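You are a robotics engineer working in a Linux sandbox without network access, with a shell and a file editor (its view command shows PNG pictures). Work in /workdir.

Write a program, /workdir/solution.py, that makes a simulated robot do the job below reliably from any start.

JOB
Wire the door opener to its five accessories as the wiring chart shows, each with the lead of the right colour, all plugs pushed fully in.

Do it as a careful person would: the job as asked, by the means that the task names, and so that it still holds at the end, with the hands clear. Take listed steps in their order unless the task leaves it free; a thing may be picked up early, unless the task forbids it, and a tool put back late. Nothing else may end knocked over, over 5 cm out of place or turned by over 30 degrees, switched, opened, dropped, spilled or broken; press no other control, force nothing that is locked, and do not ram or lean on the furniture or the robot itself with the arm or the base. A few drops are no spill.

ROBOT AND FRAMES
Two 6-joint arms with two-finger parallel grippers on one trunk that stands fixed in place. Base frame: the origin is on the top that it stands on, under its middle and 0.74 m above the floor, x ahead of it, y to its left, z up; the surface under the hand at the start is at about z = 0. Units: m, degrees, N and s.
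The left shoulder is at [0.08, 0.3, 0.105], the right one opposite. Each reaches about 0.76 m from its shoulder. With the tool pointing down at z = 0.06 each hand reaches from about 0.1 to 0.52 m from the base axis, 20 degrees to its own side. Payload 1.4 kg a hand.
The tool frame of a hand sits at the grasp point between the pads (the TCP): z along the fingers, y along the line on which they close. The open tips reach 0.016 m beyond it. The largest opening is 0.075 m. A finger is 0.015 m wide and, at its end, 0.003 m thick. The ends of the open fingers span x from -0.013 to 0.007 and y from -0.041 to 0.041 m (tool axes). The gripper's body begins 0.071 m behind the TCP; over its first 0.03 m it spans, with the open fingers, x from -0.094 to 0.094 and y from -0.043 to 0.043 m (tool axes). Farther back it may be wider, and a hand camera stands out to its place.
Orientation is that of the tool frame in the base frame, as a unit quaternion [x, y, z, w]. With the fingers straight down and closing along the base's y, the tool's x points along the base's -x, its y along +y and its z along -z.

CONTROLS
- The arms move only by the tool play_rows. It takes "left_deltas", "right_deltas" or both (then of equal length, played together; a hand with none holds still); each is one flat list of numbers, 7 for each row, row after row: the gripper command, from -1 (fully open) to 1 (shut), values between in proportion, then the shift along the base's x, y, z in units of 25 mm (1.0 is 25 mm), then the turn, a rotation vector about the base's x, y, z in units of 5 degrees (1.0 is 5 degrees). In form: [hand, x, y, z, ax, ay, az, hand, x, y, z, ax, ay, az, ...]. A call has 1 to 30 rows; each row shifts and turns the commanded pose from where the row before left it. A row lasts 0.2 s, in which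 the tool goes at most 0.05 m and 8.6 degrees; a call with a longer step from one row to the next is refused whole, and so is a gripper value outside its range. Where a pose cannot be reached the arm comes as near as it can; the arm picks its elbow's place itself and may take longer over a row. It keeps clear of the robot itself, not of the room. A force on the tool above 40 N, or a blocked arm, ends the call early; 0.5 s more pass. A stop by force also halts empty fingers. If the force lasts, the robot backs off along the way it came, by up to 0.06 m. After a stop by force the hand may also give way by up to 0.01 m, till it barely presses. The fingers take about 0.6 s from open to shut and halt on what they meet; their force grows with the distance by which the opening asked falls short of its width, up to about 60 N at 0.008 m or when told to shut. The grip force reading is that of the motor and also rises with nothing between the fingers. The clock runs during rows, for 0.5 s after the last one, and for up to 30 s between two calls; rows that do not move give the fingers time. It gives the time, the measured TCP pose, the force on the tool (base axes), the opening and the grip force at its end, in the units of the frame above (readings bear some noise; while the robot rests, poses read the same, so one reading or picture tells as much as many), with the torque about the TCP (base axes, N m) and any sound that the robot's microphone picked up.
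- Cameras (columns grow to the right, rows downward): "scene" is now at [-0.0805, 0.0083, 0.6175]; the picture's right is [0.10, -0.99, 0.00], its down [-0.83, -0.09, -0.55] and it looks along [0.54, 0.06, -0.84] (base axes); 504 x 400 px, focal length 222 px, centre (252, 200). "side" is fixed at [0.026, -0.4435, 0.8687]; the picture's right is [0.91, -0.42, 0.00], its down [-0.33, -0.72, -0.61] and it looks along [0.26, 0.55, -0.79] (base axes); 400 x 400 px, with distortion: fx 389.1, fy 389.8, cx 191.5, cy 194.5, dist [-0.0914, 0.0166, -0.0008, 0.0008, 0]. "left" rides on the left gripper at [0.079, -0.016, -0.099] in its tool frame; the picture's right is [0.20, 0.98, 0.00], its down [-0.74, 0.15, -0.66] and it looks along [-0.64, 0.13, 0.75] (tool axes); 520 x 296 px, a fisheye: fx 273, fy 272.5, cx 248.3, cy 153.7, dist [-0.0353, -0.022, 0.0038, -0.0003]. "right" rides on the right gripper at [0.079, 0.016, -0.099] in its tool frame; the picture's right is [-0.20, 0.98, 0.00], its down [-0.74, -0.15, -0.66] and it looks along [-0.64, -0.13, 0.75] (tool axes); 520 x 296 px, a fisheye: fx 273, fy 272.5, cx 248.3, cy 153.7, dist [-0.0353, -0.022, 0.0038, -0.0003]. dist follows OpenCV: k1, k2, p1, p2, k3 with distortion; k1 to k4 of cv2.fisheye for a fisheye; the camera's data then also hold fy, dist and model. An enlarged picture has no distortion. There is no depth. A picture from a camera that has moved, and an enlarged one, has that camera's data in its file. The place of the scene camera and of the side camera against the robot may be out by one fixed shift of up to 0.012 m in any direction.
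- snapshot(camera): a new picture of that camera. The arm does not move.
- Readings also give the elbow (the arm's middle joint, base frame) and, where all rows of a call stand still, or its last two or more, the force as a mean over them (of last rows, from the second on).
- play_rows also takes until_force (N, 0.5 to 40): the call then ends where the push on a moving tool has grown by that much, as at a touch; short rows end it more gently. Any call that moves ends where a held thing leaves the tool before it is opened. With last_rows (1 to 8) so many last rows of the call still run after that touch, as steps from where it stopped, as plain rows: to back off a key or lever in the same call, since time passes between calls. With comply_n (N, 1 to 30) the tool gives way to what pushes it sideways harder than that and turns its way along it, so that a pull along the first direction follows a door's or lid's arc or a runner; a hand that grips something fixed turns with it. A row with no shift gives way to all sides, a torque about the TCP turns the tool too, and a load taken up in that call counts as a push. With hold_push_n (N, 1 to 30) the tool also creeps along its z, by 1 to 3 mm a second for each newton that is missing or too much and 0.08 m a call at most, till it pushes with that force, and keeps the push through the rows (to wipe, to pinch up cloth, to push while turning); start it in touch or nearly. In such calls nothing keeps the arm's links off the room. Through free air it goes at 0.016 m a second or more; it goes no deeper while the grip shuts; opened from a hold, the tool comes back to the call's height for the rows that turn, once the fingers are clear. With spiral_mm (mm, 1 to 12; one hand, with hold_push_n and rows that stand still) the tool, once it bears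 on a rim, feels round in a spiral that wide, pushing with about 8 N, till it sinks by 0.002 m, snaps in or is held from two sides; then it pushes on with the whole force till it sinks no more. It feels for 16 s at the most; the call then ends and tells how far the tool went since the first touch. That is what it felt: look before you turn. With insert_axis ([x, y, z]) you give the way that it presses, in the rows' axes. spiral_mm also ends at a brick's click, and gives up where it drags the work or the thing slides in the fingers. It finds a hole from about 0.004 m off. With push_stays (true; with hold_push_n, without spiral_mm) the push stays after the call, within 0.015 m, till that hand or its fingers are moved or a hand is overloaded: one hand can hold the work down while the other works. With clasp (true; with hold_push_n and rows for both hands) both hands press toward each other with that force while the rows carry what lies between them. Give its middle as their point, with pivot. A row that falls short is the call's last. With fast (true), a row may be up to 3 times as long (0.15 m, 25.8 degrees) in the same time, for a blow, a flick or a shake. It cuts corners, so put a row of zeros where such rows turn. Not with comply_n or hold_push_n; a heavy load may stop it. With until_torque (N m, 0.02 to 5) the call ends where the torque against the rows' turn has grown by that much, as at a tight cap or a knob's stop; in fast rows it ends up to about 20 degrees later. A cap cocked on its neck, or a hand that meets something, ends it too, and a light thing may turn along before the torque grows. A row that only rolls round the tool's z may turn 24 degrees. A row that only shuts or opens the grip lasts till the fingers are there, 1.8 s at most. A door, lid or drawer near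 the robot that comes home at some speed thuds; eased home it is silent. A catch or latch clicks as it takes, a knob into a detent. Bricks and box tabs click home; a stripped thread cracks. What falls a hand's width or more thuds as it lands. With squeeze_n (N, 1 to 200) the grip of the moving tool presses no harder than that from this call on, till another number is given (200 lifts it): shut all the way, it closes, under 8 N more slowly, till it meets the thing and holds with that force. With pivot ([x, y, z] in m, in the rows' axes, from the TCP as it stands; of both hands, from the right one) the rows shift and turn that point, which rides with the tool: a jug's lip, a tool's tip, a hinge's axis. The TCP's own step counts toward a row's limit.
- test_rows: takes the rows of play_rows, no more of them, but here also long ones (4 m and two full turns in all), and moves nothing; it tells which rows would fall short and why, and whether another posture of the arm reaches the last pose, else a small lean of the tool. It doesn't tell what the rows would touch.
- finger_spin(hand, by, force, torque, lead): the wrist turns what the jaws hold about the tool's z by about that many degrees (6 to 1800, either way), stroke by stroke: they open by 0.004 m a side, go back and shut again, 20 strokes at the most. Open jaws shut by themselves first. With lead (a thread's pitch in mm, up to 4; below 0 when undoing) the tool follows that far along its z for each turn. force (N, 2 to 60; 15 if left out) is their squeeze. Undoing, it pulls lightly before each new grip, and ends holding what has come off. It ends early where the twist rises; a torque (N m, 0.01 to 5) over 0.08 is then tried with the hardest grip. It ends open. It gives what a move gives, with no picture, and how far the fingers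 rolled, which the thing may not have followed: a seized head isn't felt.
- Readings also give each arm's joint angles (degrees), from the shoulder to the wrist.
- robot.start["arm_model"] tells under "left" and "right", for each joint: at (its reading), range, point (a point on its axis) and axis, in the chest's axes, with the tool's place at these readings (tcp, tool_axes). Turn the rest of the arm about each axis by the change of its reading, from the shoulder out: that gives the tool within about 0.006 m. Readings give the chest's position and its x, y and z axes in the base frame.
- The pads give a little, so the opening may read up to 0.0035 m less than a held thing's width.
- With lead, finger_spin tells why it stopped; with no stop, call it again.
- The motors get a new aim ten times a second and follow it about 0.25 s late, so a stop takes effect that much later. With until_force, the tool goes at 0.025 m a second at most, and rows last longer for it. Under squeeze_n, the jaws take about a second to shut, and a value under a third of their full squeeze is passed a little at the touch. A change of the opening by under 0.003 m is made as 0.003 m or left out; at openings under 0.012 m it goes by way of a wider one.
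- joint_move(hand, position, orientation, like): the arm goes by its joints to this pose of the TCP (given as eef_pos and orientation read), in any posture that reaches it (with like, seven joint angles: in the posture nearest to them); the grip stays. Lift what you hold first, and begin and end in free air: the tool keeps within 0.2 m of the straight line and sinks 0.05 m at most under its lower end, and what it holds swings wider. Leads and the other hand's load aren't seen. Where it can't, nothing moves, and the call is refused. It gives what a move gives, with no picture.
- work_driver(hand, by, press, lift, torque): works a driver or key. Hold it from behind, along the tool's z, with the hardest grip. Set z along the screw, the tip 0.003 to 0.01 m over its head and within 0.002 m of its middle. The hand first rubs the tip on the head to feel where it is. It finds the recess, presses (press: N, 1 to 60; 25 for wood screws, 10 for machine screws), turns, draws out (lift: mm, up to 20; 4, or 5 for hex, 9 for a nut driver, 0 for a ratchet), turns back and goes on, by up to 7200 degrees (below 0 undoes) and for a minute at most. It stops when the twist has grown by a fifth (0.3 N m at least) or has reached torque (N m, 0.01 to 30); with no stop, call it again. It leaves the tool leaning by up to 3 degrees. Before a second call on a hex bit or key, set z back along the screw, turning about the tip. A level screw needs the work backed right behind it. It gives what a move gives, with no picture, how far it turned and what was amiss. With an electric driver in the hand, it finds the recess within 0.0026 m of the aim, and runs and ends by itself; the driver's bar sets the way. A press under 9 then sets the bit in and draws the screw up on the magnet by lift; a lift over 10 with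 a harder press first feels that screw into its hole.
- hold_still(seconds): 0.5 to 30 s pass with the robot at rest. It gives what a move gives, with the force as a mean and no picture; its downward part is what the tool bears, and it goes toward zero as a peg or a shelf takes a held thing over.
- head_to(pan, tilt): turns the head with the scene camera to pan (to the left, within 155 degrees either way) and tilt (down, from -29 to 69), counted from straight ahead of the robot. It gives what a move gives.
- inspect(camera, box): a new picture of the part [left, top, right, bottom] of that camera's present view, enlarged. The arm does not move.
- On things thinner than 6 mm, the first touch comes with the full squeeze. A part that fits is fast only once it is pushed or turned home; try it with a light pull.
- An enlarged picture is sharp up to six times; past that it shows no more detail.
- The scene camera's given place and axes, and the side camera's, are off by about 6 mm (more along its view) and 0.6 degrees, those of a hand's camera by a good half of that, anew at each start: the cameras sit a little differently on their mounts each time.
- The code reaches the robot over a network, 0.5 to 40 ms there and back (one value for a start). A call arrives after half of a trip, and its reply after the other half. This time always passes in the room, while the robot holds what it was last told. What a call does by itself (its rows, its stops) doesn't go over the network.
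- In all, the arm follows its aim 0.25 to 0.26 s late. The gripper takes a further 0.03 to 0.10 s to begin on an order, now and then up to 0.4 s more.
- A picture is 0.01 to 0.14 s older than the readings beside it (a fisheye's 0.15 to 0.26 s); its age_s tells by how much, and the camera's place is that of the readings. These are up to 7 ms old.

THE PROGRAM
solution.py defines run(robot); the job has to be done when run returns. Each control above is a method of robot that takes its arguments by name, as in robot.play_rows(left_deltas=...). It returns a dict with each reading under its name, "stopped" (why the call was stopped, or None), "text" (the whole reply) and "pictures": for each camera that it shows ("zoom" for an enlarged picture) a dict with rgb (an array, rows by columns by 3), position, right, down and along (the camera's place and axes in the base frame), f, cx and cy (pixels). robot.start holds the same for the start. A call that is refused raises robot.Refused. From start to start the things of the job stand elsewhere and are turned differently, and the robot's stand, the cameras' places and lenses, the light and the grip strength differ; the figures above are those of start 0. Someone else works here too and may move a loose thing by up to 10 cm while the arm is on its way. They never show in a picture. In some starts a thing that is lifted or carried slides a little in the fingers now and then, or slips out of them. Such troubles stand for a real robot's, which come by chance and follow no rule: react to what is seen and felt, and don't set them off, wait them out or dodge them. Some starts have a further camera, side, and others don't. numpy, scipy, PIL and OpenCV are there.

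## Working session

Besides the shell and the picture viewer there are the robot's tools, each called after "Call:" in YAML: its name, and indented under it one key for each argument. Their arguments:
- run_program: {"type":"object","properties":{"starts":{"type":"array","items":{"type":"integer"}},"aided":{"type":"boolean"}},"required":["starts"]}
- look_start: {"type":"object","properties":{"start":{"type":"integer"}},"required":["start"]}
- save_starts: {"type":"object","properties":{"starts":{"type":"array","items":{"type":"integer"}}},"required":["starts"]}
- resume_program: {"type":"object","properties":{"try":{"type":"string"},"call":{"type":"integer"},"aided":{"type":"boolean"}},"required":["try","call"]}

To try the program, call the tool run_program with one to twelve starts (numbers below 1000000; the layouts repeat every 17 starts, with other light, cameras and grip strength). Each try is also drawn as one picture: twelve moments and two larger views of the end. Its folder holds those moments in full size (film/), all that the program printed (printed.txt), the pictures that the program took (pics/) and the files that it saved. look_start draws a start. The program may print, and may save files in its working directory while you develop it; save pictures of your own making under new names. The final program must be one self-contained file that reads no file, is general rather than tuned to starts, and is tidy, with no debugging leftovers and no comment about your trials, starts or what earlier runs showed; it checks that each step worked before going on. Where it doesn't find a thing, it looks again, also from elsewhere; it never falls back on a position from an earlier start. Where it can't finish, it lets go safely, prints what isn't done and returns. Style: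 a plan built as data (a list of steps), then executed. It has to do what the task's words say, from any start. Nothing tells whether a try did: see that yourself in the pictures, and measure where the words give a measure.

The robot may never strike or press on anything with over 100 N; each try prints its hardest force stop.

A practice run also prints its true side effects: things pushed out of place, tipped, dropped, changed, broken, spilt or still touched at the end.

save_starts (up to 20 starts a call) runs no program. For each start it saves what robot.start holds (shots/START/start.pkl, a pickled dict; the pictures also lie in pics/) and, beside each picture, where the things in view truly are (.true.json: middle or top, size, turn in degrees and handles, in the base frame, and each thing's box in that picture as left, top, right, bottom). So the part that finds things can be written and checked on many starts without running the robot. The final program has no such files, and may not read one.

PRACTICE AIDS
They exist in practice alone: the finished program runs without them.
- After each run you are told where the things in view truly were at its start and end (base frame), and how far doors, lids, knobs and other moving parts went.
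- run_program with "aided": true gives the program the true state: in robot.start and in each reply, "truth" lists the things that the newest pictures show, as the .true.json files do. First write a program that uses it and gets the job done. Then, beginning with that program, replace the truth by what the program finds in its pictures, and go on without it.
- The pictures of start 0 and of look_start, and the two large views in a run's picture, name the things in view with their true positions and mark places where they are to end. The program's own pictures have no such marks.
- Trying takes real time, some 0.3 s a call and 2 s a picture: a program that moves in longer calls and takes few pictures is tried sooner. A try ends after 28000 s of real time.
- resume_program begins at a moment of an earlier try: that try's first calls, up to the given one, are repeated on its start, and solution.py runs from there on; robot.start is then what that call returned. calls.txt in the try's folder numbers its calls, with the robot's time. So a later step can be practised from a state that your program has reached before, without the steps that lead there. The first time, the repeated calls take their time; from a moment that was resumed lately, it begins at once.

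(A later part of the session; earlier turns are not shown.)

```bash
cd /workdir && sed -n 1,430p src/f_job.py
```

```text
# ---------------------------------------------------------------- holding a plug

LEAN = deg(30)                          # keeps the hand's body off the devices
PINCH_DEPTH = 0.0035                    # of the fingertips, below a plug's axis: clear of cables on the table
OPENING, NARROW, RELEASE = 0.03, 0.018, 0.025
HOVER, POISED = 0.055, 0.008            # heights above a grasp from which the hand camera looks

# along: the fingertips' place on the plug; run_up: from how far behind they come
Grasp = collections.namedtuple("Grasp", "lean turn along run_up")
PLUGGING = Grasp(LEAN, 0.0, -0.0125, 0.016)
PRESSING = Grasp(deg(42), 0.0, -0.0125, 0.016)      # from farther behind: stronger, and clear of a lens hood
SHIFTING = [Grasp(deg(lean), turn, -0.005 * np.cos(turn), 0.016 * (lean == 30))
            for turn in (0.0, np.pi) for lean in (30, 15, 3, -12, -25)]


def hand_hull():
    """Points on the outside of the open hand and its camera, in the tool frame."""
    points = []
    for z in np.arange(0.016, -0.072, -0.008):
        front, rear = max(0.6 * z - 0.018, (z - 0.0135) / 0.42), 0.016 - 0.55 * z
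        thickness = max(0.0062 - 0.2 * z, min(0.002 - 0.7 * z, 0.028))
        for x, y in ((front, 0.0), (rear, 0.0), (0.0, thickness)):
            points += [[x, side * (OPENING / 2 + y), z] for side in (-1, 1)]
    points += itertools.product(np.linspace(-0.094, 0.094, 5), (-0.043, 0, 0.043), (-0.071, -0.101))
    points += itertools.product((0.1,), (-0.035, 0, 0.035), (-0.09, -0.125))
    return np.array(points)


HULL = hand_hull()


def tool_pose(plug, grasp):
    """Where the tool stands when it holds a plug that lies at this pose."""
    forward = plug.axes[:, 0]
    rise = np.arcsin(forward[2]) * np.cos(grasp.turn)
    tool = rot(UP * (yaw_of(forward) + grasp.turn)) @ leaning(grasp.lean + min(rise, deg(6)))
    return plug.centre + forward * grasp.along - UP * PINCH_DEPTH - tool @ FINGERTIP, tool


def approach(arm, plug, grasp, height):
    """The posture at this height on the way down to a grasp, or None."""
    position, tool = tool_pose(plug, grasp)
    step = UP * height + heading(yaw_of(tool[:, 0])) * grasp.run_up * (height > 0)
    if height > POISED:
        return arm.solve(position + step, tool)
    q = arm.solve(position, tool)
    return None if q is None else arm.shifted(q, step)


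class Held:
    """A plug between the fingers: its centre and axes in the tool frame."""

    def __init__(self, arm, colour, plug):
        self.arm, self.colour, self.source = arm, colour, plug
        self.centre = arm.axes.T @ (plug.centre - arm.position) * [1, 0, 1]
        forward = unit(arm.axes.T @ plug.axes[:, 0] * [1, 0, 1])
        sideways = np.array([0.0, np.sign(arm.axes[:, 1] @ plug.axes[:, 1]), 0.0])
        self.axes = np.c_[forward, sideways, np.cross(forward, sideways)]
        self.taken = self.centre, self.axes

    @property
    def tip(self):
        return self.centre + self.axes[:, 0] * TIP

    def pose(self):
        return Plug(self.arm.position + self.arm.axes @ self.centre, self.arm.axes @ self.axes)

    def tool_for(self, plug):
        """The tool pose that brings the plug to this pose."""
        tool = plug.axes @ self.axes.T
        return plug.centre - tool @ self.centre, tool

    def feel(self):
        if self.arm.gap < 0.0125:
            raise Trouble(f"the {self.colour} plug slipped out of the fingers")

    def check(self, view):
        """Measure where the plug sits in the fingers now: it may have slid."""
        self.feel()
        arm = self.arm
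        rate = plug_rate(self.colour, close_up_likeness(view, self.colour, arm.tint))
        hidden = covered(view, arm.finger_solids())
        centre, axes = arm.position + arm.axes @ self.taken[0], arm.axes @ self.taken[1]
        *pose, match = fit_plug(view, centre, axes, rate, [0.0006] * 3 + [0.01, 0.012, 0.01], 0.0015, hidden)
        if match < 0.65:
            *slid, better = max((fit_plug(view, centre + axes @ [ahead, 0, up], axes @ rot([0, pitch, 0]), rate,
                                          [0.003, 0.0006, 0.003, 0.01, 0.1, 0.01], 0.003, hidden)
                                 for ahead in (0, -0.006, 0.006) for up in (0, -0.004, 0.004)
                                 for pitch in deg([0, -14, 14])), key=lambda fit: fit[2])
            note("   slid?", match, better)  #DBG
            if better > max(match + 0.12, 0.55):
                pose, match = slid, better
                self.taken = arm.axes.T @ (pose[0] - arm.position), arm.axes.T @ pose[1]
        if match < 0.35:
            raise Trouble(f"the {self.colour} plug does not show between the fingers")
        self.centre, self.axes = arm.axes.T @ (pose[0] - arm.position), arm.axes.T @ pose[1]
        note("   held", self.centre * 1000, np.degrees(rotvec(leaning(LEAN) @ self.axes)), match)  #DBG

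    def hides(self, view):
        return covered(view, self.arm.finger_solids() + plug_parts(*self.pose())[:2], 0.0008)

    def check_unhooked(self):
        """Make sure that no other cable has come up with the plug."""
        arm, plug = self.arm, self.pose()
        view = arm.look(plug.centre, 0.028)
        top = [[x, y, HALF_WIDTH] for x in np.linspace(-0.012, 0.012, 13) for y in (-0.004, 0, 0.004)]
        uv = view.project(plug.centre + np.array(top) @ plug.axes.T)
        planes = hsv(sample(view.image, uv)[None], arm.tint)
        foreign = max((hue_likeness(planes, colour) * (planes[1] > 0.66 * (colour != "purple"))).mean()
                      for colour in HUES if colour != self.colour)
        keep(view, "lifted " + self.colour, tint=arm.tint, pose=tuple(plug))  #DBG
        note("   foreign", float(foreign))  #DBG
        if foreign > 0.1:
            raise Trouble(f"another cable lies across the {self.colour} plug")

    def way(self, poses, step=0.02):
        """The arm's path that takes the plug through these poses, or None."""
        path = self.arm.line([self.tool_for(pose) for pose in poses], step=step)
        return path if path is not None and self.arm.admits(path) else None

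    def haul(self, poses, step=0.02):
        """Move the plug through these poses, but stop if its cable holds it back."""
        arm, path = self.arm, self.way(poses, step)
        if path is None:
            raise Trouble(f"the {arm.side} arm cannot carry the {self.colour} plug there")
        for part in np.array_split(path, (len(path) + 3) // 4):
            arm.move(part, 1)
            lag = arm.forward(part[-1])[0] - arm.position
            note("   haul", arm.position * 1000, lag * 1000, arm.gap * 1000)  #DBG
            self.feel()
            if np.linalg.norm(lag) > 0.024:
                raise Trouble(f"the {self.colour} lead is caught")


# ---------------------------------------------------------------- what the hands do

LOW_CARRY, HIGH_CARRY = 0.035, 0.075    # over the bare table, and over cables that hang from sockets
REACH = 0.52                            # farther out an arm sags and sticks
DRAW = 0.065
GENTLE = (6, 14)                        # N, to get a pin into its hole
ROCKING = [(0, 0), (3.5, 0), (-3.5, 0), (0, 3.5), (0, -3.5)]            # degrees, nose down and leftward
FIRM = [(21, 0, 0)] + [(force, *turn) for force in (25, 30) for turn in ROCKING]
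HOME = (26, 0, 0)                       # after the snap, down to the stop
FIRMEST = [(force, *turn) for force in (26, 31, 35) for turn in ROCKING] + [(42, 0, 0), (46, 0, 0)]
NUDGES = [(0, 0), (0, 0), (0, -1.5), (0, 1.5), (1.5, 0), (-1.5, 0)]     # mm, leftward and up


class Hands:
    """Both arms at the bench. Places are given as the head sees them; each arm reckons them a little differently."""

    def __init__(self, robot, bench):
        self.arms = [Arm(robot, side) for side in ("left", "right")]
        self.bench = bench
        self.sighted = {arm: {} for arm in self.arms}   # socket: its pose as that arm reckons it
        self.held = None

    # ------------------------------------------------ getting about

    def landmark(self, arm, point):
        """The socket nearest to this point among those that the arm has measured."""
        return min(self.sighted[arm], key=lambda name: distance(self.bench.sockets[name], point))

    def offset(self, arm, point):
        """What to add to a place seen by the head to get it as this arm reckons."""
        if not self.sighted[arm]:
            return np.zeros(3)
        name = self.landmark(arm, point)
        return self.sighted[arm][name].centre - self.bench.sockets[name]

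    def reckoned(self, arm, plug):
        return Plug(plug.centre + self.offset(arm, plug.centre), plug.axes)

    def room(self, arm, q):
        """The hand's distance from the devices, the plugs that stand in them and the robot's own feet."""
        position, axes, _ = arm.forward(q)
        hull = position + HULL @ axes.T
        feet = [(other.points[0], 0.045) for other in self.arms] + [(np.zeros(3), 0.03)]
        room = min(distance(hull[:, :2], foot[:2]).min() - radius for foot, radius in feet)
        bench = self.bench
        boxes = [([0, bench.span[0], 0], [0.13, bench.span[1], 0.105])]
        for name, socket in bench.sockets.items():
            along = bench.local(socket)[1]
            if name in bench.standing:
                boxes.append(([-0.032, along - 0.008, 0.037], [0, along + 0.008, 0.053]))
            if name.startswith("BEAM"):
                boxes.append(([-0.014, along - 0.013, 0.06], [0, along + 0.013, 0.088]))
        low, high = np.array(boxes).transpose(1, 0, 2)[:, :, None]
        local = bench.local(hull - self.offset(arm, position))
        return min(room, np.linalg.norm(over(np.maximum(low - local, local - high)), axis=-1).min())

    def can_take(self, arm, plug, grasp):
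        """Whether a hand gets to a plug in this way, with a little to spare near the arm's foot."""
        centre, axes = self.reckoned(arm, plug)
        if distance(centre, arm.points[0]) > REACH:
            return False
        for spare in (0.006, 0.0):
            place, postures = Plug(centre + unit((arm.points[0] - centre) * [1, 1, 0]) * spare, axes), []
            for height in (0, POISED, HOVER):
                postures.insert(0, approach(arm, place, grasp, height))
                if postures[0] is None or self.room(arm, postures[0]) < 0.003:
                    return False
        return self.route(arm, postures) is not None

    def can_move(self, arm, plug, grasp, place):
        """Whether a hand that gets to a plug in this way can also carry it to that place."""
        if not self.can_take(arm, place, grasp):
            return False
        ends = [tool_pose(self.reckoned(arm, pose), grasp) for pose in (plug, place)]
        path = arm.line([(position + UP * LOW_CARRY, tool) for position, tool in ends], arm.solve(*ends[0]))
        return path is not None and min(map(arm.margin, path)) > deg(4) and self.route(arm, path) is not None

    def can_serve(self, arm, name):
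        seat = Plug(self.bench.seat(name), self.bench.axes)
        return distance(seat.centre, arm.points[0]) < REACH and arm.solve(*tool_pose(seat, PLUGGING)) is not None

    def nearest(self, point):
        return sorted(self.arms, key=lambda arm: distance(point, arm.points[0]))

    def server(self, plug, name):
        """The arm best placed to bring a plug from this pose straight to a socket, or None."""
        arms = self.nearest((2 * self.bench.sockets[name] + plug.centre) / 3)
        return next((arm for arm in arms if self.can_serve(arm, name) and self.can_take(arm, plug, PLUGGING)), None)

    def route(self, arm, goals):
        """A path for an empty hand to these postures, high enough to clear everything, or None."""
        spare = min(0.015, *(self.room(arm, q) for q in [arm.q] + goals)) - 0.004
        for height in (0.11, 0.135, 0.16, 0.2, 0.25):
            up, down = ([arm.raised(q, level) for level in (0.07, height)] for q in (arm.q, goals[0]))
            path = arm.between(up + down[::-1] + goals, 0.035)
            if (all(arm.forward(q)[0][2] > 0.08 for q in np.linspace(up[1], down[1], 12))
                    and all(self.room(arm, q) > spare for q in path) and arm.admits(path)):
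                return path
        return None

    def travel(self, arm, goal):
        if goal is None:
            raise Trouble(f"out of the {arm.side} arm's reach")
        for other in self.arms:
            if other is not arm:
                self.park(other)
        if arm.parked:      # a stop of either arm shifts the aims of both
            arm.jump(PARKED)
        arm.move(self.route(arm, [goal]))

    def park(self, arm):
        if not arm.parked:
            if self.route(arm, [PARKED]) is None:   # folded up tight: first unfold a little
                arm.move(arm.between([arm.shifted(arm.q, heading(-arm.outward * arm.q[0]) * 0.02 + UP * 0.02)], 0.01))
            arm.move(self.route(arm, [PARKED]))

    # ------------------------------------------------ getting ready

    def ready(self, arm):
        """Find the hand camera's true place from the fingertips, then swing out of the head's view."""
        arm.fingers(0.04, 0)
        arm.move(arm.between([RAISED], 0.035), 0)
        arm.jump(RAISED)
        for turn in (-28, -42, -16, -55):
            arm.move(arm.between([deg([turn, 0, 100, 78, 90, 0])], 0.035))
            middle = arm.position + arm.axes @ FINGERTIP
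            view = arm.look(middle, 0.035)
            expected = middle + np.outer([-1, 1], arm.axes[:, 1]) * (arm.gap / 2 + 0.0015)
            found = find_fingertips(view, expected, arm.axes[:, 2])
            keep(view, "tips")  #DBG
            if found is not None:
                break
        arm.move(arm.between([PARKED], 0.035), 0)
        if found is None:
            raise Trouble(f"could not make out the {arm.side} fingertips")
        tool = view.axes @ arm.camera_axes.T
        arm.camera_at = arm.camera_at + tool.T @ (middle - found)
        note("mount", arm.side, tool.T @ (middle - found) * 1000)  #DBG
        tint = np.median(view.image[:view.size[1] // 3].reshape(-1, 3), 0)
        arm.tint = tint / tint.mean()

    def take_bearings(self, arm, near):
        """Tie an arm's reckoning to the head's at an accessory's socket, which has no look-alike beside it."""
        if not self.sighted[arm]:
            free = [name for name in ACCESSORIES if name not in self.bench.standing and self.can_serve(arm, name)]
            if free:
                self.sight(arm, min(free, key=lambda name: distance(self.bench.sockets[name], near)))

    def sight(self, arm, name):
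        """Measure a socket with the empty hand, from nearly the posture in which it will be served."""
        socket, axes = self.bench.sockets[name], self.bench.axes
        if name not in ACCESSORIES:
            self.take_bearings(arm, socket)
        if name in self.sighted[arm]:
            return
        guess = socket + self.offset(arm, socket)
        reach = 0.045 if name in ACCESSORIES else 0.026
        arm.fingers(0.05, 0)
        for stand in ([-0.075, 0, 0.035], [-0.09, 0.015, 0.05], [-0.09, -0.015, 0.03]):
            self.travel(arm, arm.solve(guess + axes @ stand, axes @ leaning(LEAN)))
            view = arm.look(guess, reach + 0.003)
            rings = find_rings(view, guess, axes, (-reach, reach), (-0.035, 0.035))
            fits = [fit_ring(view, point, axes, (0.005, 0.02, 0.08), 0.002) for _, point in rings[:3]]
            keep(view, "sight " + name)  #DBG
            note("sight", name, *[x for f in fits for x in ((f[0] - guess) * 1000, np.degrees(rotvec(f[1])), f[2])])  #DBG
            fits = [f for f in fits if f[2] > 0.78 and abs((f[0] - guess) @ axes[:, 1]) < reach - 0.008]
            if fits:
                self.sighted[arm][name] = Plug(*max(fits, key=lambda f: f[2])[:2])
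                return
        raise Trouble(f"could not make out the socket of {name}")

    # ------------------------------------------------ taking and laying down

    def find(self, arm, colour, guess, reach):
        """The plug that the hand camera sees near this pose."""
        view = arm.look(guess.centre, reach + 0.022)
        likeness, hidden = close_up_likeness(view, colour, arm.tint), covered(view, arm.finger_solids(), 0.001)
        score, centre, axes = search_plug(view, guess.centre, rot(UP * yaw_of(guess.axes[:, 0])), likeness, reach, hidden)
        fits = [fit_plug(view, centre, axes @ rot([roll, 0, 0]), plug_rate(colour, likeness),
                         [0.005] * 3 + [0.1, 0.07, 0.1], 0.002, hidden) for roll in deg([0, -18, 18])]
        *pose, match = fits[0] if fits[0][2] > 0.75 else max(fits, key=lambda fit: fit[2])
        keep(view, "find " + colour, guess=tuple(guess), tint=arm.tint, solids=arm.finger_solids())  #DBG
        note("find", score, (pose[0] - guess.centre) * 1000, pose[0] * 1000, np.degrees(rotvec(pose[1])), match)  #DBG
        if score < 0.3 or match < 0.5:
            raise Trouble(f"the {colour} plug is not where it was seen")
        return Plug(*pose)

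    def track(self, arm, colour, plug):
        view = arm.look(plug.centre, 0.028)
        rate = plug_rate(colour, close_up_likeness(view, colour, arm.tint))
        hidden = covered(view, arm.finger_solids(), 0.001)
        *pose, match = fit_plug(view, *plug, rate, [0.003] * 3 + [0.04] * 3, 0.003, hidden)
        keep(view, "track " + colour, guess=tuple(plug), tint=arm.tint, solids=arm.finger_solids())  #DBG
        note("track", (pose[0] - plug.centre) * 1000, np.degrees(rotvec(pose[1])), match)  #DBG
        return Plug(*pose) if match > 0.65 else self.find(arm, colour, plug, 0.012)

    def take(self, arm, colour, plug, grasp):
        """Home in on a plug with the hand camera, come at it from behind and grip it."""
        self.take_bearings(arm, plug.centre)
        plug = self.reckoned(arm, plug)
        arm.fingers(OPENING, 0)
        self.travel(arm, approach(arm, plug, grasp, HOVER))
        plug = self.find(arm, colour, plug, 0.027)
        behind = approach(arm, plug, grasp, POISED)
        if behind is None:
            raise Trouble(f"the {colour} plug lies out of reach")
        arm.fingers(NARROW if grasp.run_up else OPENING, 0)     # keeps other cables out on the way down
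        arm.move(arm.between([arm.raised(behind, arm.forward(behind)[0][2] + 0.022)], 0.012))
        arm.move(arm.between([behind], 0.007), 0)
        arm.fingers(OPENING, 1)
        for attempt in range(7):
            plug = self.track(arm, colour, plug)
            error = (tool_pose(plug, grasp)[0] - arm.position) @ plug.axes
            note("   error", error * 1000)  #DBG
            miss = np.abs(error / [0.0015, 0.003, 0.0015]).max()
            if miss < 1 + 0.2 * over(attempt - 2) or attempt == 6:
                break
            if abs(error[0]) > 0.008 or error[2] < -0.006:      # not there yet: line up first, and stay off the table
                error = error * [abs(error[1]) < 0.004, 1, 1] + [0, 0, 0.003 if abs(error[1]) < 0.004 else POISED]
            arm.shift(plug.axes @ error, tries=1)
        if miss > 3:
            raise Trouble(f"something keeps the hand from the {colour} plug")
        self.held = Held(arm, colour, plug)
        arm.fingers(0.0, 5)
        note("grip", arm.gap * 1000, self.held.centre * 1000, np.degrees(rotvec(leaning(LEAN) @ self.held.axes)), "err", error * 1000)  #DBG
        if not 0.0128 < arm.gap < 0.0155:
            raise Trouble(f"the grip on the {colour} plug is not clean")

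    def lift(self):
        """Draw the held plug from under whatever lies over its pin, and raise it well clear of the devices."""
        held, bench = self.held, self.bench
        centre, axes = held.pose()
        seen = centre - self.offset(held.arm, centre)
        others = [lead for lead in bench.leads if lead.colour != held.colour]
        pinned = bench.gap_to(others, seen + np.outer([0.012, 0.022], axes[:, 0])).min() < 0.012
        for draw in (0.035, 0.02, 0.0) if pinned else (0.004, 0.0):
            drawn = centre + UP * 0.003 - heading(yaw_of(axes[:, 0])) * draw
            away = bench.axes[:, 0] * over(bench.local(seen + drawn - centre)[0] + 0.065)
            poses = [Plug(drawn, axes), Plug(drawn - away + UP * 0.024, axes)]
            if held.way(poses):
                break
        held.haul(poses)
        held.check_unhooked()

    def carry(self, goal):
        """Carry the held plug, over any cable that hangs in its way, to this pose (as its arm reckons)."""
        held, bench = self.held, self.bench
        start = held.pose()
        offset = self.offset(held.arm, start.centre)
        hanging = [lead for lead in bench.leads if lead.colour != held.colour and bench.standing & set(lead.sockets)]
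        crosses = bench.gap_to(hanging, np.linspace(start.centre, goal.centre, 30) - offset).min() < 0.05
        for height in np.linspace(HIGH_CARRY, LOW_CARRY, 3) if crosses else [LOW_CARRY]:
            level = UP * max(height + offset[2], goal.centre[2])
            poses = [Plug(pose.centre * [1, 1, 0] + level, pose.axes) for pose in (start, goal)] + [goal]
            if held.way(poses):
                break
        held.haul(poses)

    def let_go(self, arm):
        arm.fingers(RELEASE)
        self.held = None
        back = heading(yaw_of(arm.axes[:, 0])) * 0.02 - self.bench.axes[:, 0] * 0.005
        clear = arm.shifted(arm.q, back + UP * 0.015)
        if arm.margin(clear) < 0 or self.room(arm, clear) < min(self.room(arm, arm.q), 0.003):
            clear = arm.q
        arm.move(arm.between([clear, arm.raised(clear, arm.position[2] + 0.035)], 0.015), 0)

    def move_plug(self, arm, colour, plug, grasp, place):
        """Lay a plug down somewhere else."""
        self.take(arm, colour, plug, grasp)
        self.lift()
        table = self.held.source.centre[2]
        centre, axes = self.reckoned(arm, place)
        self.carry(Plug(centre * [1, 1, 0] + UP * min(table, centre[2] + 0.004), axes))
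        self.let_go(arm)

    def draw_by_cable(self, arm, spot, grasp, way):
        """Pinch a cable where it lies on the table and draw it along this way."""
        self.take_bearings(arm, spot.centre)
        spot = self.reckoned(arm, Plug(spot.centre * [1, 1, 0], spot.axes))
        arm.fingers(OPENING, 0)
        self.travel(arm, approach(arm, spot, grasp, HOVER))
        arm.move(arm.between([approach(arm, spot, grasp, POISED)], 0.012))
        for _ in range(4):      # down, until the table holds the fingertips up
            before = arm.position[2]
            arm.play([arm.aim + arm.shifted(arm.q, UP * -0.007) - arm.q], 2)
            note("   down", arm.position * 1000)  #DBG
            if before - arm.position[2] < 0.003:
                break
        arm.fingers(0.0, 5)
        caught = arm.gap > 0.0005
        note("cable grip", arm.gap * 1000, (tool_pose(spot, grasp)[0] - arm.position) * 1000)  #DBG
        if caught:
            arm.move(arm.line([(arm.position + UP * 0.008 + end, arm.axes) for end in (0, way)], step=0.012))
```

```bash
cd /workdir && sed -n 431,850p src/f_job.py
```

```text
        self.let_go(arm)
        if not caught:
            raise Trouble("the fingers missed the cable")

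    def put_back(self):
        """Lay a plug that is still in the hand back on the table; one that sticks in a socket stays."""
        held, bench = self.held, self.bench
        held.arm.relax()
        held.feel()
        centre, axes = held.pose()
        offset = self.offset(held.arm, centre)
        table = min(held.source.centre[2], HALF_WIDTH + offset[2] + 0.006)
        if centre[2] < table + 0.012:
            return
        away = bench.axes[:, 0] * over(bench.local(centre - offset)[0] + 0.06)
        held.haul([Plug(centre - away, axes)], 0.008)
        if held.source.centre[2] < table + 0.01:
            with contextlib.suppress(Trouble):
                return self.carry(held.source)
        held.arm.relax()
        held.feel()
        centre, axes = held.pose()
        held.haul([Plug(centre * [1, 1, 0] + UP * table, axes)])

    def recover(self):
        """After a step has failed: lay down what is held and get the hands out of the way."""
        moves = [self.put_back, functools.partial(self.let_go, self.held.arm)] if self.held else []
        if self.bench.sockets:
            moves += [functools.partial(self.park, arm) for arm in self.arms for _ in range(2)]
        for move in moves:
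            with contextlib.suppress(Trouble):
                move()

    # ------------------------------------------------ plugging in

    def bring_before(self, name):
        """Carry the held plug to where the socket's ring shows between the fingers."""
        held, arm = self.held, self.held.arm
        socket, axes = self.sighted[arm][name]
        tilt = np.clip(axes[2, 0] - held.source.axes[2, 0], deg(-2.5), deg(4.5))
        axes = axes @ rot([0, 0.6 * tilt, 0])       # the plug lay level, which tells the tilt better than a ring
        self.sighted[arm][name] = Plug(socket, axes)
        final = arm.solve(*held.tool_for(Plug(socket - axes[:, 0] * TIP, axes)))
        if final is None:
            raise Trouble(f"cannot bring the plug square to {name}")
        position, tool, _ = arm.forward(arm.shifted(final, axes @ arm.peek, held.tip))
        self.carry(Plug(position + tool @ held.centre, tool @ held.axes))

    def enter(self, name):
        """Steer the held plug's pin into the socket's hole, by sight and by touch."""
        held, arm = self.held, self.held.arm
        socket, axes = self.sighted[arm][name]
        inward = axes[:, 0]

        def tip():
            return arm.position + arm.axes @ held.tip

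        def go(place, tries=1):
            arm.shift(socket + axes @ place - tip(), held.tip, tries=tries)

        def look(search, depth_spread):
            view = arm.look([socket, held.pose().centre - inward * HALF_LENGTH], 0.015)
            keep(view, "aim " + name, tint=arm.tint)  #DBG
            held.check(view)
            hidden = held.hides(view)
            rings = find_rings(view, socket, axes, (-0.02, 0.02), (-0.02, 0.02), hidden) if search else []
            guess = rings[0][1] if rings else socket
            centre, _, match = fit_ring(view, guess, axes, (0.003, depth_spread, 0.004), 0.0025, hidden)
            note("   ring", len(rings), (centre - socket) @ axes * 1000, match, "tip", (tip() - centre) @ axes * 1000, truth(held.colour))  #DBG
            return centre if match > (0.4 if search else 0.12) else None

        for aside in ((0, 0, 0), (-0.008, 0, -0.006), (-0.008, 0.007, -0.003), (-0.008, -0.007, -0.003)):
            if distance(tip(), socket + axes @ (arm.peek + aside)) > 0.006:
                go(arm.peek + aside)
            found = look(True, 0.003)
            if found is not None:
                break
        else:
            raise Trouble(f"lost sight of the socket of {name}")
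        socket = found
        for nudge in NUDGES:
            aim = np.r_[0.0, nudge] * 0.001
            for stand_off in (0.013, 0.006):
                go(aim - [stand_off, 0, 0])
                found = look(False, 0.0005)
                socket = socket if found is None else found
                if np.linalg.norm(rotvec(axes.T @ held.pose().axes)) > deg(9):
                    raise Trouble(f"the {held.colour} plug has turned in the fingers")
            go(aim - [0.001, 0, 0], 2)
            go(aim + [0.005, 0, 0])
            note("   touch", (tip() - socket) @ axes * 1000, np.degrees(rotvec(axes.T @ held.pose().axes)), truth(held.colour))  #DBG
            rest = arm.q.copy()
            for force in GENTLE:
                arm.push(rest, inward * force, held.tip)
            arm.relax()
            touch = tip()
            note("   pressed", (touch - socket) @ axes * 1000, truth(held.colour))  #DBG
            if arm.snapped or arm.holds_fast():
                return
            arm.shift(-inward * 0.01, held.tip, tries=1)
            if (touch - tip()) @ inward < 0.003:    # it will not come back, so it is in the hole after all
                note("   will not come back")  #DBG
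                return
            # The pin met the face beside the hole, and that tells how far away the face really is.
            sight_line = socket - arm.position - arm.axes @ arm.camera_at
            beyond = np.clip((touch - socket) @ inward - 0.002, -0.006, 0.006)
            note("   MISS", beyond * 1000)  #DBG
            socket = socket + sight_line * beyond / (sight_line @ inward)
        raise Trouble(f"the pin did not find the hole of {name}")

    def press(self, name, pushes):
        """Push the held plug into its socket, rocking it in case it is wedged, until it is heard to snap home."""
        held, arm = self.held, self.held.arm
        axes = self.sighted[arm][self.landmark(arm, self.bench.sockets[name])].axes
        if (held.pose().axes.T @ axes)[0, 0] < np.cos(deg(15)):
            raise Trouble(f"the {held.colour} plug hangs askew in {name}")
        tip = arm.position + arm.axes @ held.tip + self.bench.axes[:, 0] * 0.003
        for force, pitch, yaw in itertools.chain(itertools.takewhile(lambda _: not arm.snapped, pushes), [HOME]):
            tool = axes @ rot(deg([0, pitch, yaw])) @ held.axes.T
            rest = arm.inverse(tip - tool @ held.tip, tool, arm.q)
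            if rest is not None:
                arm.push(rest, axes[:, 0] * force, held.tip)
                note("   push", force, np.array(arm.reply.get(arm.side + "_mean force", arm.force)), pitch, yaw, truth(held.colour))  #DBG
        arm.relax()
        return arm.snapped


# ---------------------------------------------------------------- the job

SLACK = 0.22                            # how far apart a lead's ends may be before the loose one is dragged
ARCH_MARGIN = 0.03                      # room for the fingers beside a hanging cable
SPRING = deg(40)                        # how far its cable may turn a plug outward once it is let go
PLACES = np.array(list(itertools.product(np.arange(0.15, 0.37, 0.0125), np.arange(-0.5, 0.501, 0.0125), [HALF_WIDTH])))
MOVES, ATTEMPTS, ROUNDS = 7, 4, 3

End = collections.namedtuple("End", "lead plug socket side mate mate_socket")   # side: 1 for the left end, else -1


class Job:
    """Decides which plug goes where, and in what order, so that no cable traps another's plug."""

    def __init__(self, robot):
        self.bench = Bench(robot)
        self.hands = Hands(robot, self.bench)
        self.seated = set()         # sockets in which a plug has snapped home
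        self.order = []
        self.up_to_date = False     # whether the head has looked since the hands last worked
        self.failures = []          # where plugs lay that could not be taken
        self.laid = collections.defaultdict(list)   # socket: where its plug has been laid down so far
        self.pressed = collections.Counter()    # how often a plug has been pressed in vain at a socket

    def survey(self):
        self.bench.search(self.bench.read_chart, "a readable wiring chart")
        self.bench.search(self.bench.find_sockets, "all the sockets")
        note(self.bench.chart, *[x for n, p in self.bench.sockets.items() for x in (n, p * 1000)])  #DBG

    def look_over(self, leads):
        """Bring the picture of the table up to date; look from elsewhere if one of these leads doesn't show."""
        def attempt():
            if not self.up_to_date:
                self.bench.scan()
                self.seated -= self.bench.empty
            self.up_to_date = all(self.bench.accounted(lead) for lead in leads)
            return self.up_to_date

        for arm in self.hands.arms:
            self.hands.park(arm)
        with contextlib.suppress(Trouble):
            self.bench.search(attempt, "every plug")

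    def done(self, lead):
        return len(self.seated & set(lead.sockets))

    def loose_ends(self, lead):
        """The lead's plugs on the table, each with its socket: the left plug goes to the left one."""
        bench = self.bench
        plugs = bench.loose[lead.colour]
        sockets = [name for name in lead.sockets if name not in bench.standing | self.seated]
        if len(plugs) == 1:
            sockets.sort(key=lambda name: distance(bench.sockets[name], plugs[0].centre))
        ends = []
        for index, (plug, name) in enumerate(zip(plugs, sockets)):
            left = name == lead.sockets[0]
            other = lead.sockets[int(left)]
            mate = plugs[1 - index].centre if len(plugs) == len(sockets) == 2 else bench.seat(other)
            ends.append(End(lead, plug, name, 1 if left else -1, mate, other))
        return ends

    # ------------------------------------------------ keeping the plugs free

    def choose_order(self):
        """The order of the leads in which the fewest plugs have to be moved out of the way."""
        bench = self.bench
        todo = [lead for lead in bench.leads if self.done(lead) < 2]

        def cost(first, later):
            buried = sum(bench.under_arch([first], end.plug.centre, ARCH_MARGIN) for end in self.loose_ends(later))
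            crowded = sum(bench.gap_to([later], end.plug.centre) < 0.013 for end in self.loose_ends(first))
            fenced = sum(bench.under_arch([first], bench.seat(name), 0) for name in later.sockets)
            return buried + 0.4 * crowded + 0.6 * fenced

        costs = {pair: cost(*pair) for pair in itertools.permutations(todo, 2)}
        self.order = min(itertools.permutations(todo),
                         key=lambda order: sum(costs[pair] for pair in itertools.combinations(order, 2)))
        note("order", *[lead.colour for lead in self.order], float(sum(costs[pair] for pair in itertools.combinations(self.order, 2))))  #DBG

    def arches_before(self, lead):
        """The other leads that will hang from their sockets by the time this one is plugged in."""
        later = self.order[self.order.index(lead):]
        return [other for other in self.bench.leads if other not in later]

    def strain(self, end, points, other):
        """How ill a plug at these points goes with its lead's other end being at `other`: dragged, or crossed."""
        return over(distance(points, other) - SLACK) + over(0.04 - end.side * (points - other)[..., 1])

    def covered(self, end):
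        """Whether another cable is in the way of gripping this plug."""
        bench, (centre, axes) = self.bench, end.plug
        others = [lead for lead in bench.leads if lead is not end.lead]
        hanging = [lead for lead in others if self.done(lead) == 2]
        body = centre + np.outer([-0.012, -0.006, 0.0], axes[:, 0])
        return (bench.under_arch(hanging, centre, -0.005) or bench.gap_to(hanging, body).min() < 0.015
                or bench.gap_to(others, body).min() < 0.002
                or sum(distance(point, centre) < 0.015 for point in self.failures) % 3 == 2)

    def best_move(self, end):
        """The best way to lay this plug somewhere free and handy: (gain, arm, grasp, place), or None."""
        bench, hands = self.bench, self.hands
        places = [Plug(point, axes) for axes in (np.eye(3), rot(UP * deg(25) * end.side)) for point in PLACES]
        places.append(end.plug)
        points = np.array([place.centre for place in places])
        forward = np.array([place.axes[:, 0] for place in places])
        footprint = points[:, None] + forward[:, None] * np.array([[0.022], [0], [-0.02], [-0.04]])
        others = [lead for lead in bench.leads if lead is not end.lead]
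        handiness = (0.4 * distance(points, bench.seat(end.socket)) + self.strain(end, points, bench.seat(end.mate_socket))
                     + 3 * self.strain(end, points, end.mate + [0, 0.02 * end.side, 0]))
        costs = (handiness + 0.3 * distance(points, end.plug.centre) + 0.03 * np.abs(forward[:, 1])
                 + 5 * over(0.028 - bench.gap_to(others, footprint).min(1))
                 + bench.under_arch(self.arches_before(end.lead), points, ARCH_MARGIN + 0.012)
                 + sum(0.1 * (distance(points, tried) < 0.03) for tried in self.laid[end.socket]))
        ways = [(arm, grasp) for grasp in SHIFTING for arm in hands.nearest(end.plug.centre)
                if hands.can_take(arm, end.plug, grasp)]
        ways.sort(key=lambda way: distance(way[0].points[0], end.plug.centre) > 0.45)
        for index in np.argsort(costs[:-1])[:800 * bool(ways)]:
            place = places[index]
            sprung = Plug(place.centre, rot(UP * SPRING * end.side))
            if bench.on_open_table(place.centre, 0.065) and all(hands.server(p, end.socket) for p in (place, sprung)):
                for arm, grasp in ways:
                    if hands.can_move(arm, end.plug, grasp, place):
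                        return handiness[-1] - handiness[index], arm, grasp, place
        return None

    @contextlib.contextmanager
    def handling(self, end):
        """Keep count of where a plug could not be handled, so that another way is tried there."""
        self.up_to_date = False
        self.failures.append(end.plug.centre)
        yield
        self.failures.pop()

    def shift(self, ends):
        """Move one of these plugs to a better place: by itself if it can be gripped, or else by its cable."""
        moves = [(self.best_move(end), end) for end in ends if not self.covered(end)]
        move, end = max(((move, end) for move, end in moves if move), key=lambda m: m[0][0], default=(None, ends[0]))
        if move is None:
            return self.draw_clear(end)
        gain, arm, grasp, place = move
        note("-- shift", end.lead.colour, end.plug.centre * 1000, arm.side, np.degrees(np.array(grasp[:2])), place.centre * 1000, np.degrees(yaw_of(place.axes[:, 0])), gain)  #DBG
        self.laid[end.socket].append(place.centre)
        with self.handling(end):
            self.hands.move_plug(arm, end.lead.colour, end.plug, grasp, place)

    def draw_clear(self, end):
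        """Draw a plug by its cable from under what covers it, or towards the open middle of the table."""
        bench, hands = self.bench, self.hands
        others = [lead for lead in bench.leads if lead is not end.lead]
        hanging = [lead for lead in others if self.done(lead) == 2]
        spots = bench.trace(end.lead.colour, end.plug)[2:]
        spots.sort(key=lambda spot: 0.1 * distance(spot.centre, end.plug.centre)
                   + over(0.022 - bench.gap_to(others, spot.centre))
                   + 0.03 * bench.under_arch(hanging, spot.centre, 0.015))
        covered = self.covered(end)
        middle = np.array([0.26, 0.12 * np.sign(end.plug.centre[1]), HALF_WIDTH])
        self.up_to_date = False
        self.failures.append(end.plug.centre)
        for spot, grasp in itertools.product(spots, [grasp for grasp in SHIFTING if not grasp.run_up]):
            way = DRAW * (-spot.axes[:, 0] if covered else unit(middle - end.plug.centre))
            for arm in hands.nearest(spot.centre):
                if all(hands.can_take(arm, Plug(spot.centre + step, spot.axes), grasp) for step in (0, way)):
                    note("-- draw", end.lead.colour, end.plug.centre * 1000, arm.side, np.degrees(np.array(grasp[:2])), spot.centre * 1000, way * 1000)  #DBG
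                    return hands.draw_by_cable(arm, spot, grasp, way)
        raise Trouble(f"neither hand gets to the {end.lead.colour} plug or its cable")

    def make_room(self, lead):
        """Move the plugs of the leads still to come from where this one is going to hang."""
        later = self.order[self.order.index(lead) + 1:]
        for _ in range(MOVES):
            self.look_over([])
            buried = [end for other in later for end in self.loose_ends(other)
                      if self.bench.under_arch([lead], end.plug.centre, ARCH_MARGIN)]
            if not buried:
                return
            self.shift(buried)

    # ------------------------------------------------ plugging in

    def plug_in(self, lead, count):
        """Go on until `count` ends of this lead are home."""
        bench, hands = self.bench, self.hands
        for move in itertools.count():
            self.look_over([lead])
            if self.done(lead) >= count:
                return
            if move == MOVES:
                raise Trouble(f"could not lay the {lead.colour} lead ready")
            half_in = sorted(bench.standing & set(lead.sockets) - self.seated)
            ends = self.loose_ends(lead)
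            if half_in:
                self.finish(lead, half_in[0])
                continue
            if not ends:
                raise Trouble(f"could not find a loose {lead.colour} plug")

            def drag(end):
                return sum(self.strain(mate, mate.plug.centre, bench.seat(end.socket))
                           for mate in ends if mate is not end)

            end = min(ends, key=lambda e: drag(e) + 0.01 * self.covered(e) + 0.01 * (not hands.server(e.plug, e.socket))
                      + 0.001 * distance(e.mate, bench.seat(e.socket)))
            arm = hands.server(end.plug, end.socket)
            note("-- ends", *[x for e in ends for x in (e.socket, drag(e), bool(self.covered(e)))])  #DBG
            if drag(end) > 0.03 and move < 3:
                self.shift(ends)
            elif arm is None or self.covered(end) and move < 4:
                self.shift([end])
            else:
                self.connect(arm, end)

    def connect(self, arm, end):
        hands = self.hands
        note("-- connect", end.lead.colour, end.socket, arm.side)  #DBG
        hands.sight(arm, end.socket)
        with self.handling(end):
            hands.take(arm, end.lead.colour, end.plug, PLUGGING)
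            hands.lift()
            hands.bring_before(end.socket)
        arm.snapped = False
        hands.enter(end.socket)
        if hands.press(end.socket, FIRM):
            self.seated.add(end.socket)
        elif not arm.holds_fast():
            raise Trouble(f"the plug does not hold in {end.socket}")
        hands.let_go(arm)

    def finish(self, lead, name):
        """Push home a plug that stands in its socket but has not snapped in."""
        hands, bench = self.hands, self.bench
        arm = hands.nearest(bench.sockets[name])[0]
        note("-- finish", name)  #DBG
        if self.pressed[name] >= ATTEMPTS:
            raise Trouble(f"the plug was not heard to snap home in {name}")
        self.up_to_date, arm.snapped = False, False
        hands.take(arm, lead.colour, Plug(bench.seat(name) - bench.axes[:, 0] * 0.004, bench.axes), PRESSING)
        if hands.press(name, FIRMEST):
            self.seated.add(name)
        self.pressed[name] += not arm.snapped
        hands.let_go(arm)

    # ------------------------------------------------ the plan

    def preparation(self):
        steps = [(f"get the {arm.side} arm ready", self.hands.ready, (arm,)) for arm in self.hands.arms]
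        return steps + [("read the chart and find the sockets", self.survey, ())]

    def wiring(self):
        """The steps for all the leads that are not yet in at both ends."""
        self.look_over(self.bench.leads)
        self.choose_order()
        return [step for lead in self.order for step in (
            (f"make room for the {lead.colour} lead", self.make_room, (lead,)),
            (f"plug in one end of the {lead.colour} lead", self.plug_in, (lead, 1)),
            (f"plug in the other end of the {lead.colour} lead", self.plug_in, (lead, 2)))]

    def left_to_do(self):
        return [f"the {lead.colour} lead is not plugged into {name}"
                for lead in self.bench.leads for name in lead.sockets if name not in self.seated]


def execute(job, plan):
    """Carry out the steps; one that fails is tried again. Gives those that did not work out."""
    failed = []
    for title, action, arguments in plan:
        for _ in range(ATTEMPTS):
            note("==", title, REC.time)  #DBG
            try:
                action(*arguments)
                break
            except Trouble as trouble:
                reason = trouble
                note("TROUBLE", int(REC.time), trouble)  #DBG
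                job.hands.recover()
        else:
            failed.append(f"could not {title}: {reason}")
    return failed


def run(robot):
    job = Job(robot)
    failed = execute(job, job.preparation())
    if not failed:
        for _ in range(ROUNDS):
            plan = []
            with contextlib.suppress(Trouble):
                plan = job.wiring()
            failed = execute(job, plan)
    job.hands.recover()
    for line in failed + job.left_to_do():
        print("Not done:", line)
```

Call:
run_program:
  starts: [7,8,9,10]
  aided: true

```text
start 7: the program ran to its end; ended at 1411 s after 1480 calls; force stops 0; side effects: none; picture: runs/024_start7/film.png
truly, at the start (base frame, m): yellow lead middle [0.23, 0.206, 0.004]; yellow plug middle [0.31, 0.134, 0.008], turned -104.0 degrees; yellow plug middle [0.335, 0.231, 0.008], turned -104.0 degrees; white lead middle [0.183, 0.255, 0.003]; white plug middle [0.266, 0.186, 0.008], turned -102.0 degrees; white plug middle [0.287, 0.284, 0.008], turned -102.0 degrees; red lead middle [0.218, -0.134, 0.003]; red plug middle [0.326, -0.132, 0.008], turned -117.0 degrees; red plug middle [0.281, -0.221, 0.008], turned -117.0 degrees; purple lead middle [0.252, 0.041, 0.003]; purple plug middle [0.356, 0.069, 0.008], turned -103.0 degrees; purple plug middle [0.334, -0.028, 0.008], turned -103.0 degrees; orange lead middle [0.273, -0.309, 0.003]; orange plug middle [0.373, -0.272, 0.008], turned -97.0 degrees; orange plug middle [0.36, -0.371, 0.008], turned -97.0 degrees; wiring chart middle [0.665, -0.021, 0.168], turned -93.0 degrees
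truly, at the end (base frame, m): yellow lead middle [0.325, 0.177, 0.034]; yellow plug middle [0.401, 0.06, 0.045], turned -90.0 degrees; yellow plug middle [0.4, 0.29, 0.045], turned -90.0 degrees; white lead middle [0.308, 0.14, 0.024]; white plug middle [0.401, 0.1, 0.045], turned -90.0 degrees; white plug middle [0.4, 0.194, 0.045], turned -88.0 degrees; red lead middle [0.312, -0.1, 0.028]; red plug middle [0.401, -0.02, 0.045], turned -89.0 degrees; red plug middle [0.401, -0.18, 0.045], turned -90.0 degrees; purple lead middle [0.32, -0.154, 0.025]; purple plug middle [0.4, -0.06, 0.044], turned -89.0 degrees; purple plug middle [0.4, -0.264, 0.045], turned -93.0 degrees; orange lead middle [0.335, -0.228, 0.032]; orange plug middle [0.401, -0.1, 0.045], turned -89.0 degrees; orange plug middle [0.401, -0.355, 0.045], turned -91.0 degrees

start 8: the program ran to its end; ended at 1131 s after 1331 calls; force stops 0; side effects: none; picture: runs/024_start8/film.png
truly, at the start (base frame, m): yellow lead middle [0.189, -0.023, 0.004]; yellow plug middle [0.286, -0.073, 0.008], turned -88.0 degrees; yellow plug middle [0.282, 0.029, 0.008], turned -92.0 degrees; white lead middle [0.181, 0.259, 0.003]; white plug middle [0.273, 0.204, 0.008], turned -94.0 degrees; white plug middle [0.279, 0.303, 0.008], turned -94.0 degrees; red lead middle [0.181, -0.218, 0.003]; red plug middle [0.254, -0.139, 0.008], turned -71.0 degrees; red plug middle [0.288, -0.234, 0.008], turned -71.0 degrees; purple lead middle [0.257, 0.045, 0.003]; purple plug middle [0.356, 0.086, 0.008], turned -95.0 degrees; purple plug middle [0.347, -0.014, 0.008], turned -95.0 degrees; orange lead middle [0.243, -0.462, 0.003]; orange plug middle [0.292, -0.366, 0.008], turned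 -55.0 degrees; orange plug middle [0.35, -0.448, 0.008], turned -55.0 degrees; wiring chart middle [0.641, -0.111, 0.168], turned -95.0 degrees
truly, at the end (base frame, m): yellow lead middle [0.289, 0.07, 0.023]; yellow plug middle [0.295, 0.097, 0.01], turned -19.0 degrees; yellow plug middle [0.4, 0.01, 0.044], turned 89.0 degrees; white lead middle [0.309, 0.09, 0.023]; white plug middle [0.401, 0.05, 0.045], turned -90.0 degrees; white plug middle [0.4, 0.144, 0.045], turned -88.0 degrees; red lead middle [0.315, -0.158, 0.021]; red plug middle [0.4, -0.07, 0.045], turned -89.0 degrees; red plug middle [0.4, -0.23, 0.044], turned -91.0 degrees; purple lead middle [0.32, -0.214, 0.026]; purple plug middle [0.401, -0.11, 0.045], turned -89.0 degrees; purple plug middle [0.401, -0.315, 0.045], turned -90.0 degrees; orange lead middle [0.334, -0.277, 0.034]; orange plug middle [0.401, -0.15, 0.045], turned -90.0 degrees; orange plug middle [0.401, -0.405, 0.045], turned -91.0 degrees
Not done: could not plug in the other end of the yellow lead: neither hand gets to the yellow plug or its cable
Not done: the yellow lead is not plugged into BEAM SENDER

start 9: the program ran to its end; ended at 827 s after 1048 calls; force stops 0; side effects: none; picture: runs/024_start9/film.png
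truly, at the start (base frame, m): yellow lead middle [0.194, 0.162, 0.003]; yellow plug middle [0.292, 0.117, 0.008], turned -87.0 degrees; yellow plug middle [0.286, 0.217, 0.008], turned -87.0 degrees; white lead middle [0.295, 0.399, 0.003]; white plug middle [0.371, 0.322, 0.008], turned -108.0 degrees; white plug middle [0.401, 0.417, 0.008], turned -108.0 degrees; red lead middle [0.237, -0.047, 0.004]; red plug middle [0.333, 0.001, 0.008], turned -91.0 degrees; red plug middle [0.331, -0.099, 0.008], turned -92.0 degrees; purple lead middle [0.256, 0.002, 0.003]; purple plug middle [0.35, 0.054, 0.008], turned -89.0 degrees; purple plug middle [0.352, -0.046, 0.008], turned -89.0 degrees; orange lead middle [0.259, -0.358, 0.003]; orange plug middle [0.36, -0.322, 0.008], turned -98.0 degrees; orange plug middle [0.347, -0.421, 0.008], turned -98.0 degrees; wiring chart middle [0.674, 0.033, 0.168], turned -91.0 degrees
truly, at the end (base frame, m): yellow lead middle [0.272, 0.094, 0.015]; yellow plug middle [0.4, 0.061, 0.045], turned -92.0 degrees; yellow plug middle [0.294, 0.212, 0.008], turned -44.0 degrees; white lead middle [0.307, 0.147, 0.029]; white plug middle [0.401, 0.1, 0.045], turned -90.0 degrees; white plug middle [0.4, 0.195, 0.046], turned -90.0 degrees; red lead middle [0.313, -0.092, 0.027]; red plug middle [0.401, -0.02, 0.045], turned -90.0 degrees; red plug middle [0.401, -0.18, 0.045], turned -91.0 degrees; purple lead middle [0.319, -0.162, 0.028]; purple plug middle [0.4, -0.06, 0.045], turned -91.0 degrees; purple plug middle [0.4, -0.265, 0.044], turned -90.0 degrees; orange lead middle [0.334, -0.227, 0.035]; orange plug middle [0.401, -0.1, 0.045], turned -90.0 degrees; orange plug middle [0.401, -0.355, 0.045], turned -90.0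 degrees
Not done: could not plug in the other end of the yellow lead: neither hand gets to the yellow plug or its cable
Not done: the yellow lead is not plugged into BEAM SENDER

start 10: the program ran to its end; ended at 844 s after 1097 calls; force stops 0; side effects: none; picture: runs/024_start10/film.png
truly, at the start (base frame, m): yellow lead middle [0.162, 0.013, 0.003]; yellow plug middle [0.27, 0.009, 0.008], turned -65.0 degrees; yellow plug middle [0.227, 0.099, 0.008], turned -65.0 degrees; white lead middle [0.31, 0.431, 0.003]; white plug middle [0.36, 0.336, 0.008], turned -125.0 degrees; white plug middle [0.417, 0.418, 0.008], turned -125.0 degrees; red lead middle [0.223, -0.199, 0.003]; red plug middle [0.284, -0.11, 0.008], turned -62.0 degrees; red plug middle [0.331, -0.199, 0.008], turned -62.0 degrees; purple lead middle [0.271, 0.126, 0.006]; purple plug middle [0.362, 0.158, 0.008], turned -100.0 degrees; purple plug middle [0.345, 0.059, 0.008], turned -100.0 degrees; orange lead middle [0.176, -0.359, 0.003]; orange plug middle [0.245, -0.277, 0.008], turned -68.0 degrees; orange plug middle [0.283, -0.369, 0.008], turned -68.0 degrees; wiring chart middle [0.654, 0.09, 0.168], turned -92.0 degrees
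truly, at the end (base frame, m): yellow lead middle [0.325, 0.175, 0.033]; yellow plug middle [0.401, 0.06, 0.045], turned -90.0 degrees; yellow plug middle [0.401, 0.29, 0.045], turned -90.0 degrees; white lead middle [0.309, 0.148, 0.024]; white plug middle [0.401, 0.1, 0.045], turned -90.0 degrees; white plug middle [0.401, 0.195, 0.045], turned -90.0 degrees; red lead middle [0.313, -0.101, 0.025]; red plug middle [0.401, -0.02, 0.045], turned -89.0 degrees; red plug middle [0.401, -0.18, 0.045], turned -90.0 degrees; purple lead middle [0.327, -0.164, 0.034]; purple plug middle [0.401, -0.06, 0.045], turned -89.0 degrees; purple plug middle [0.4, -0.265, 0.046], turned -90.0 degrees; orange lead middle [0.331, -0.228, 0.037]; orange plug middle [0.4, -0.101, 0.045], turned -87.0 degrees; orange plug middle [0.4, -0.354, 0.045], turned -92.0 degrees
```

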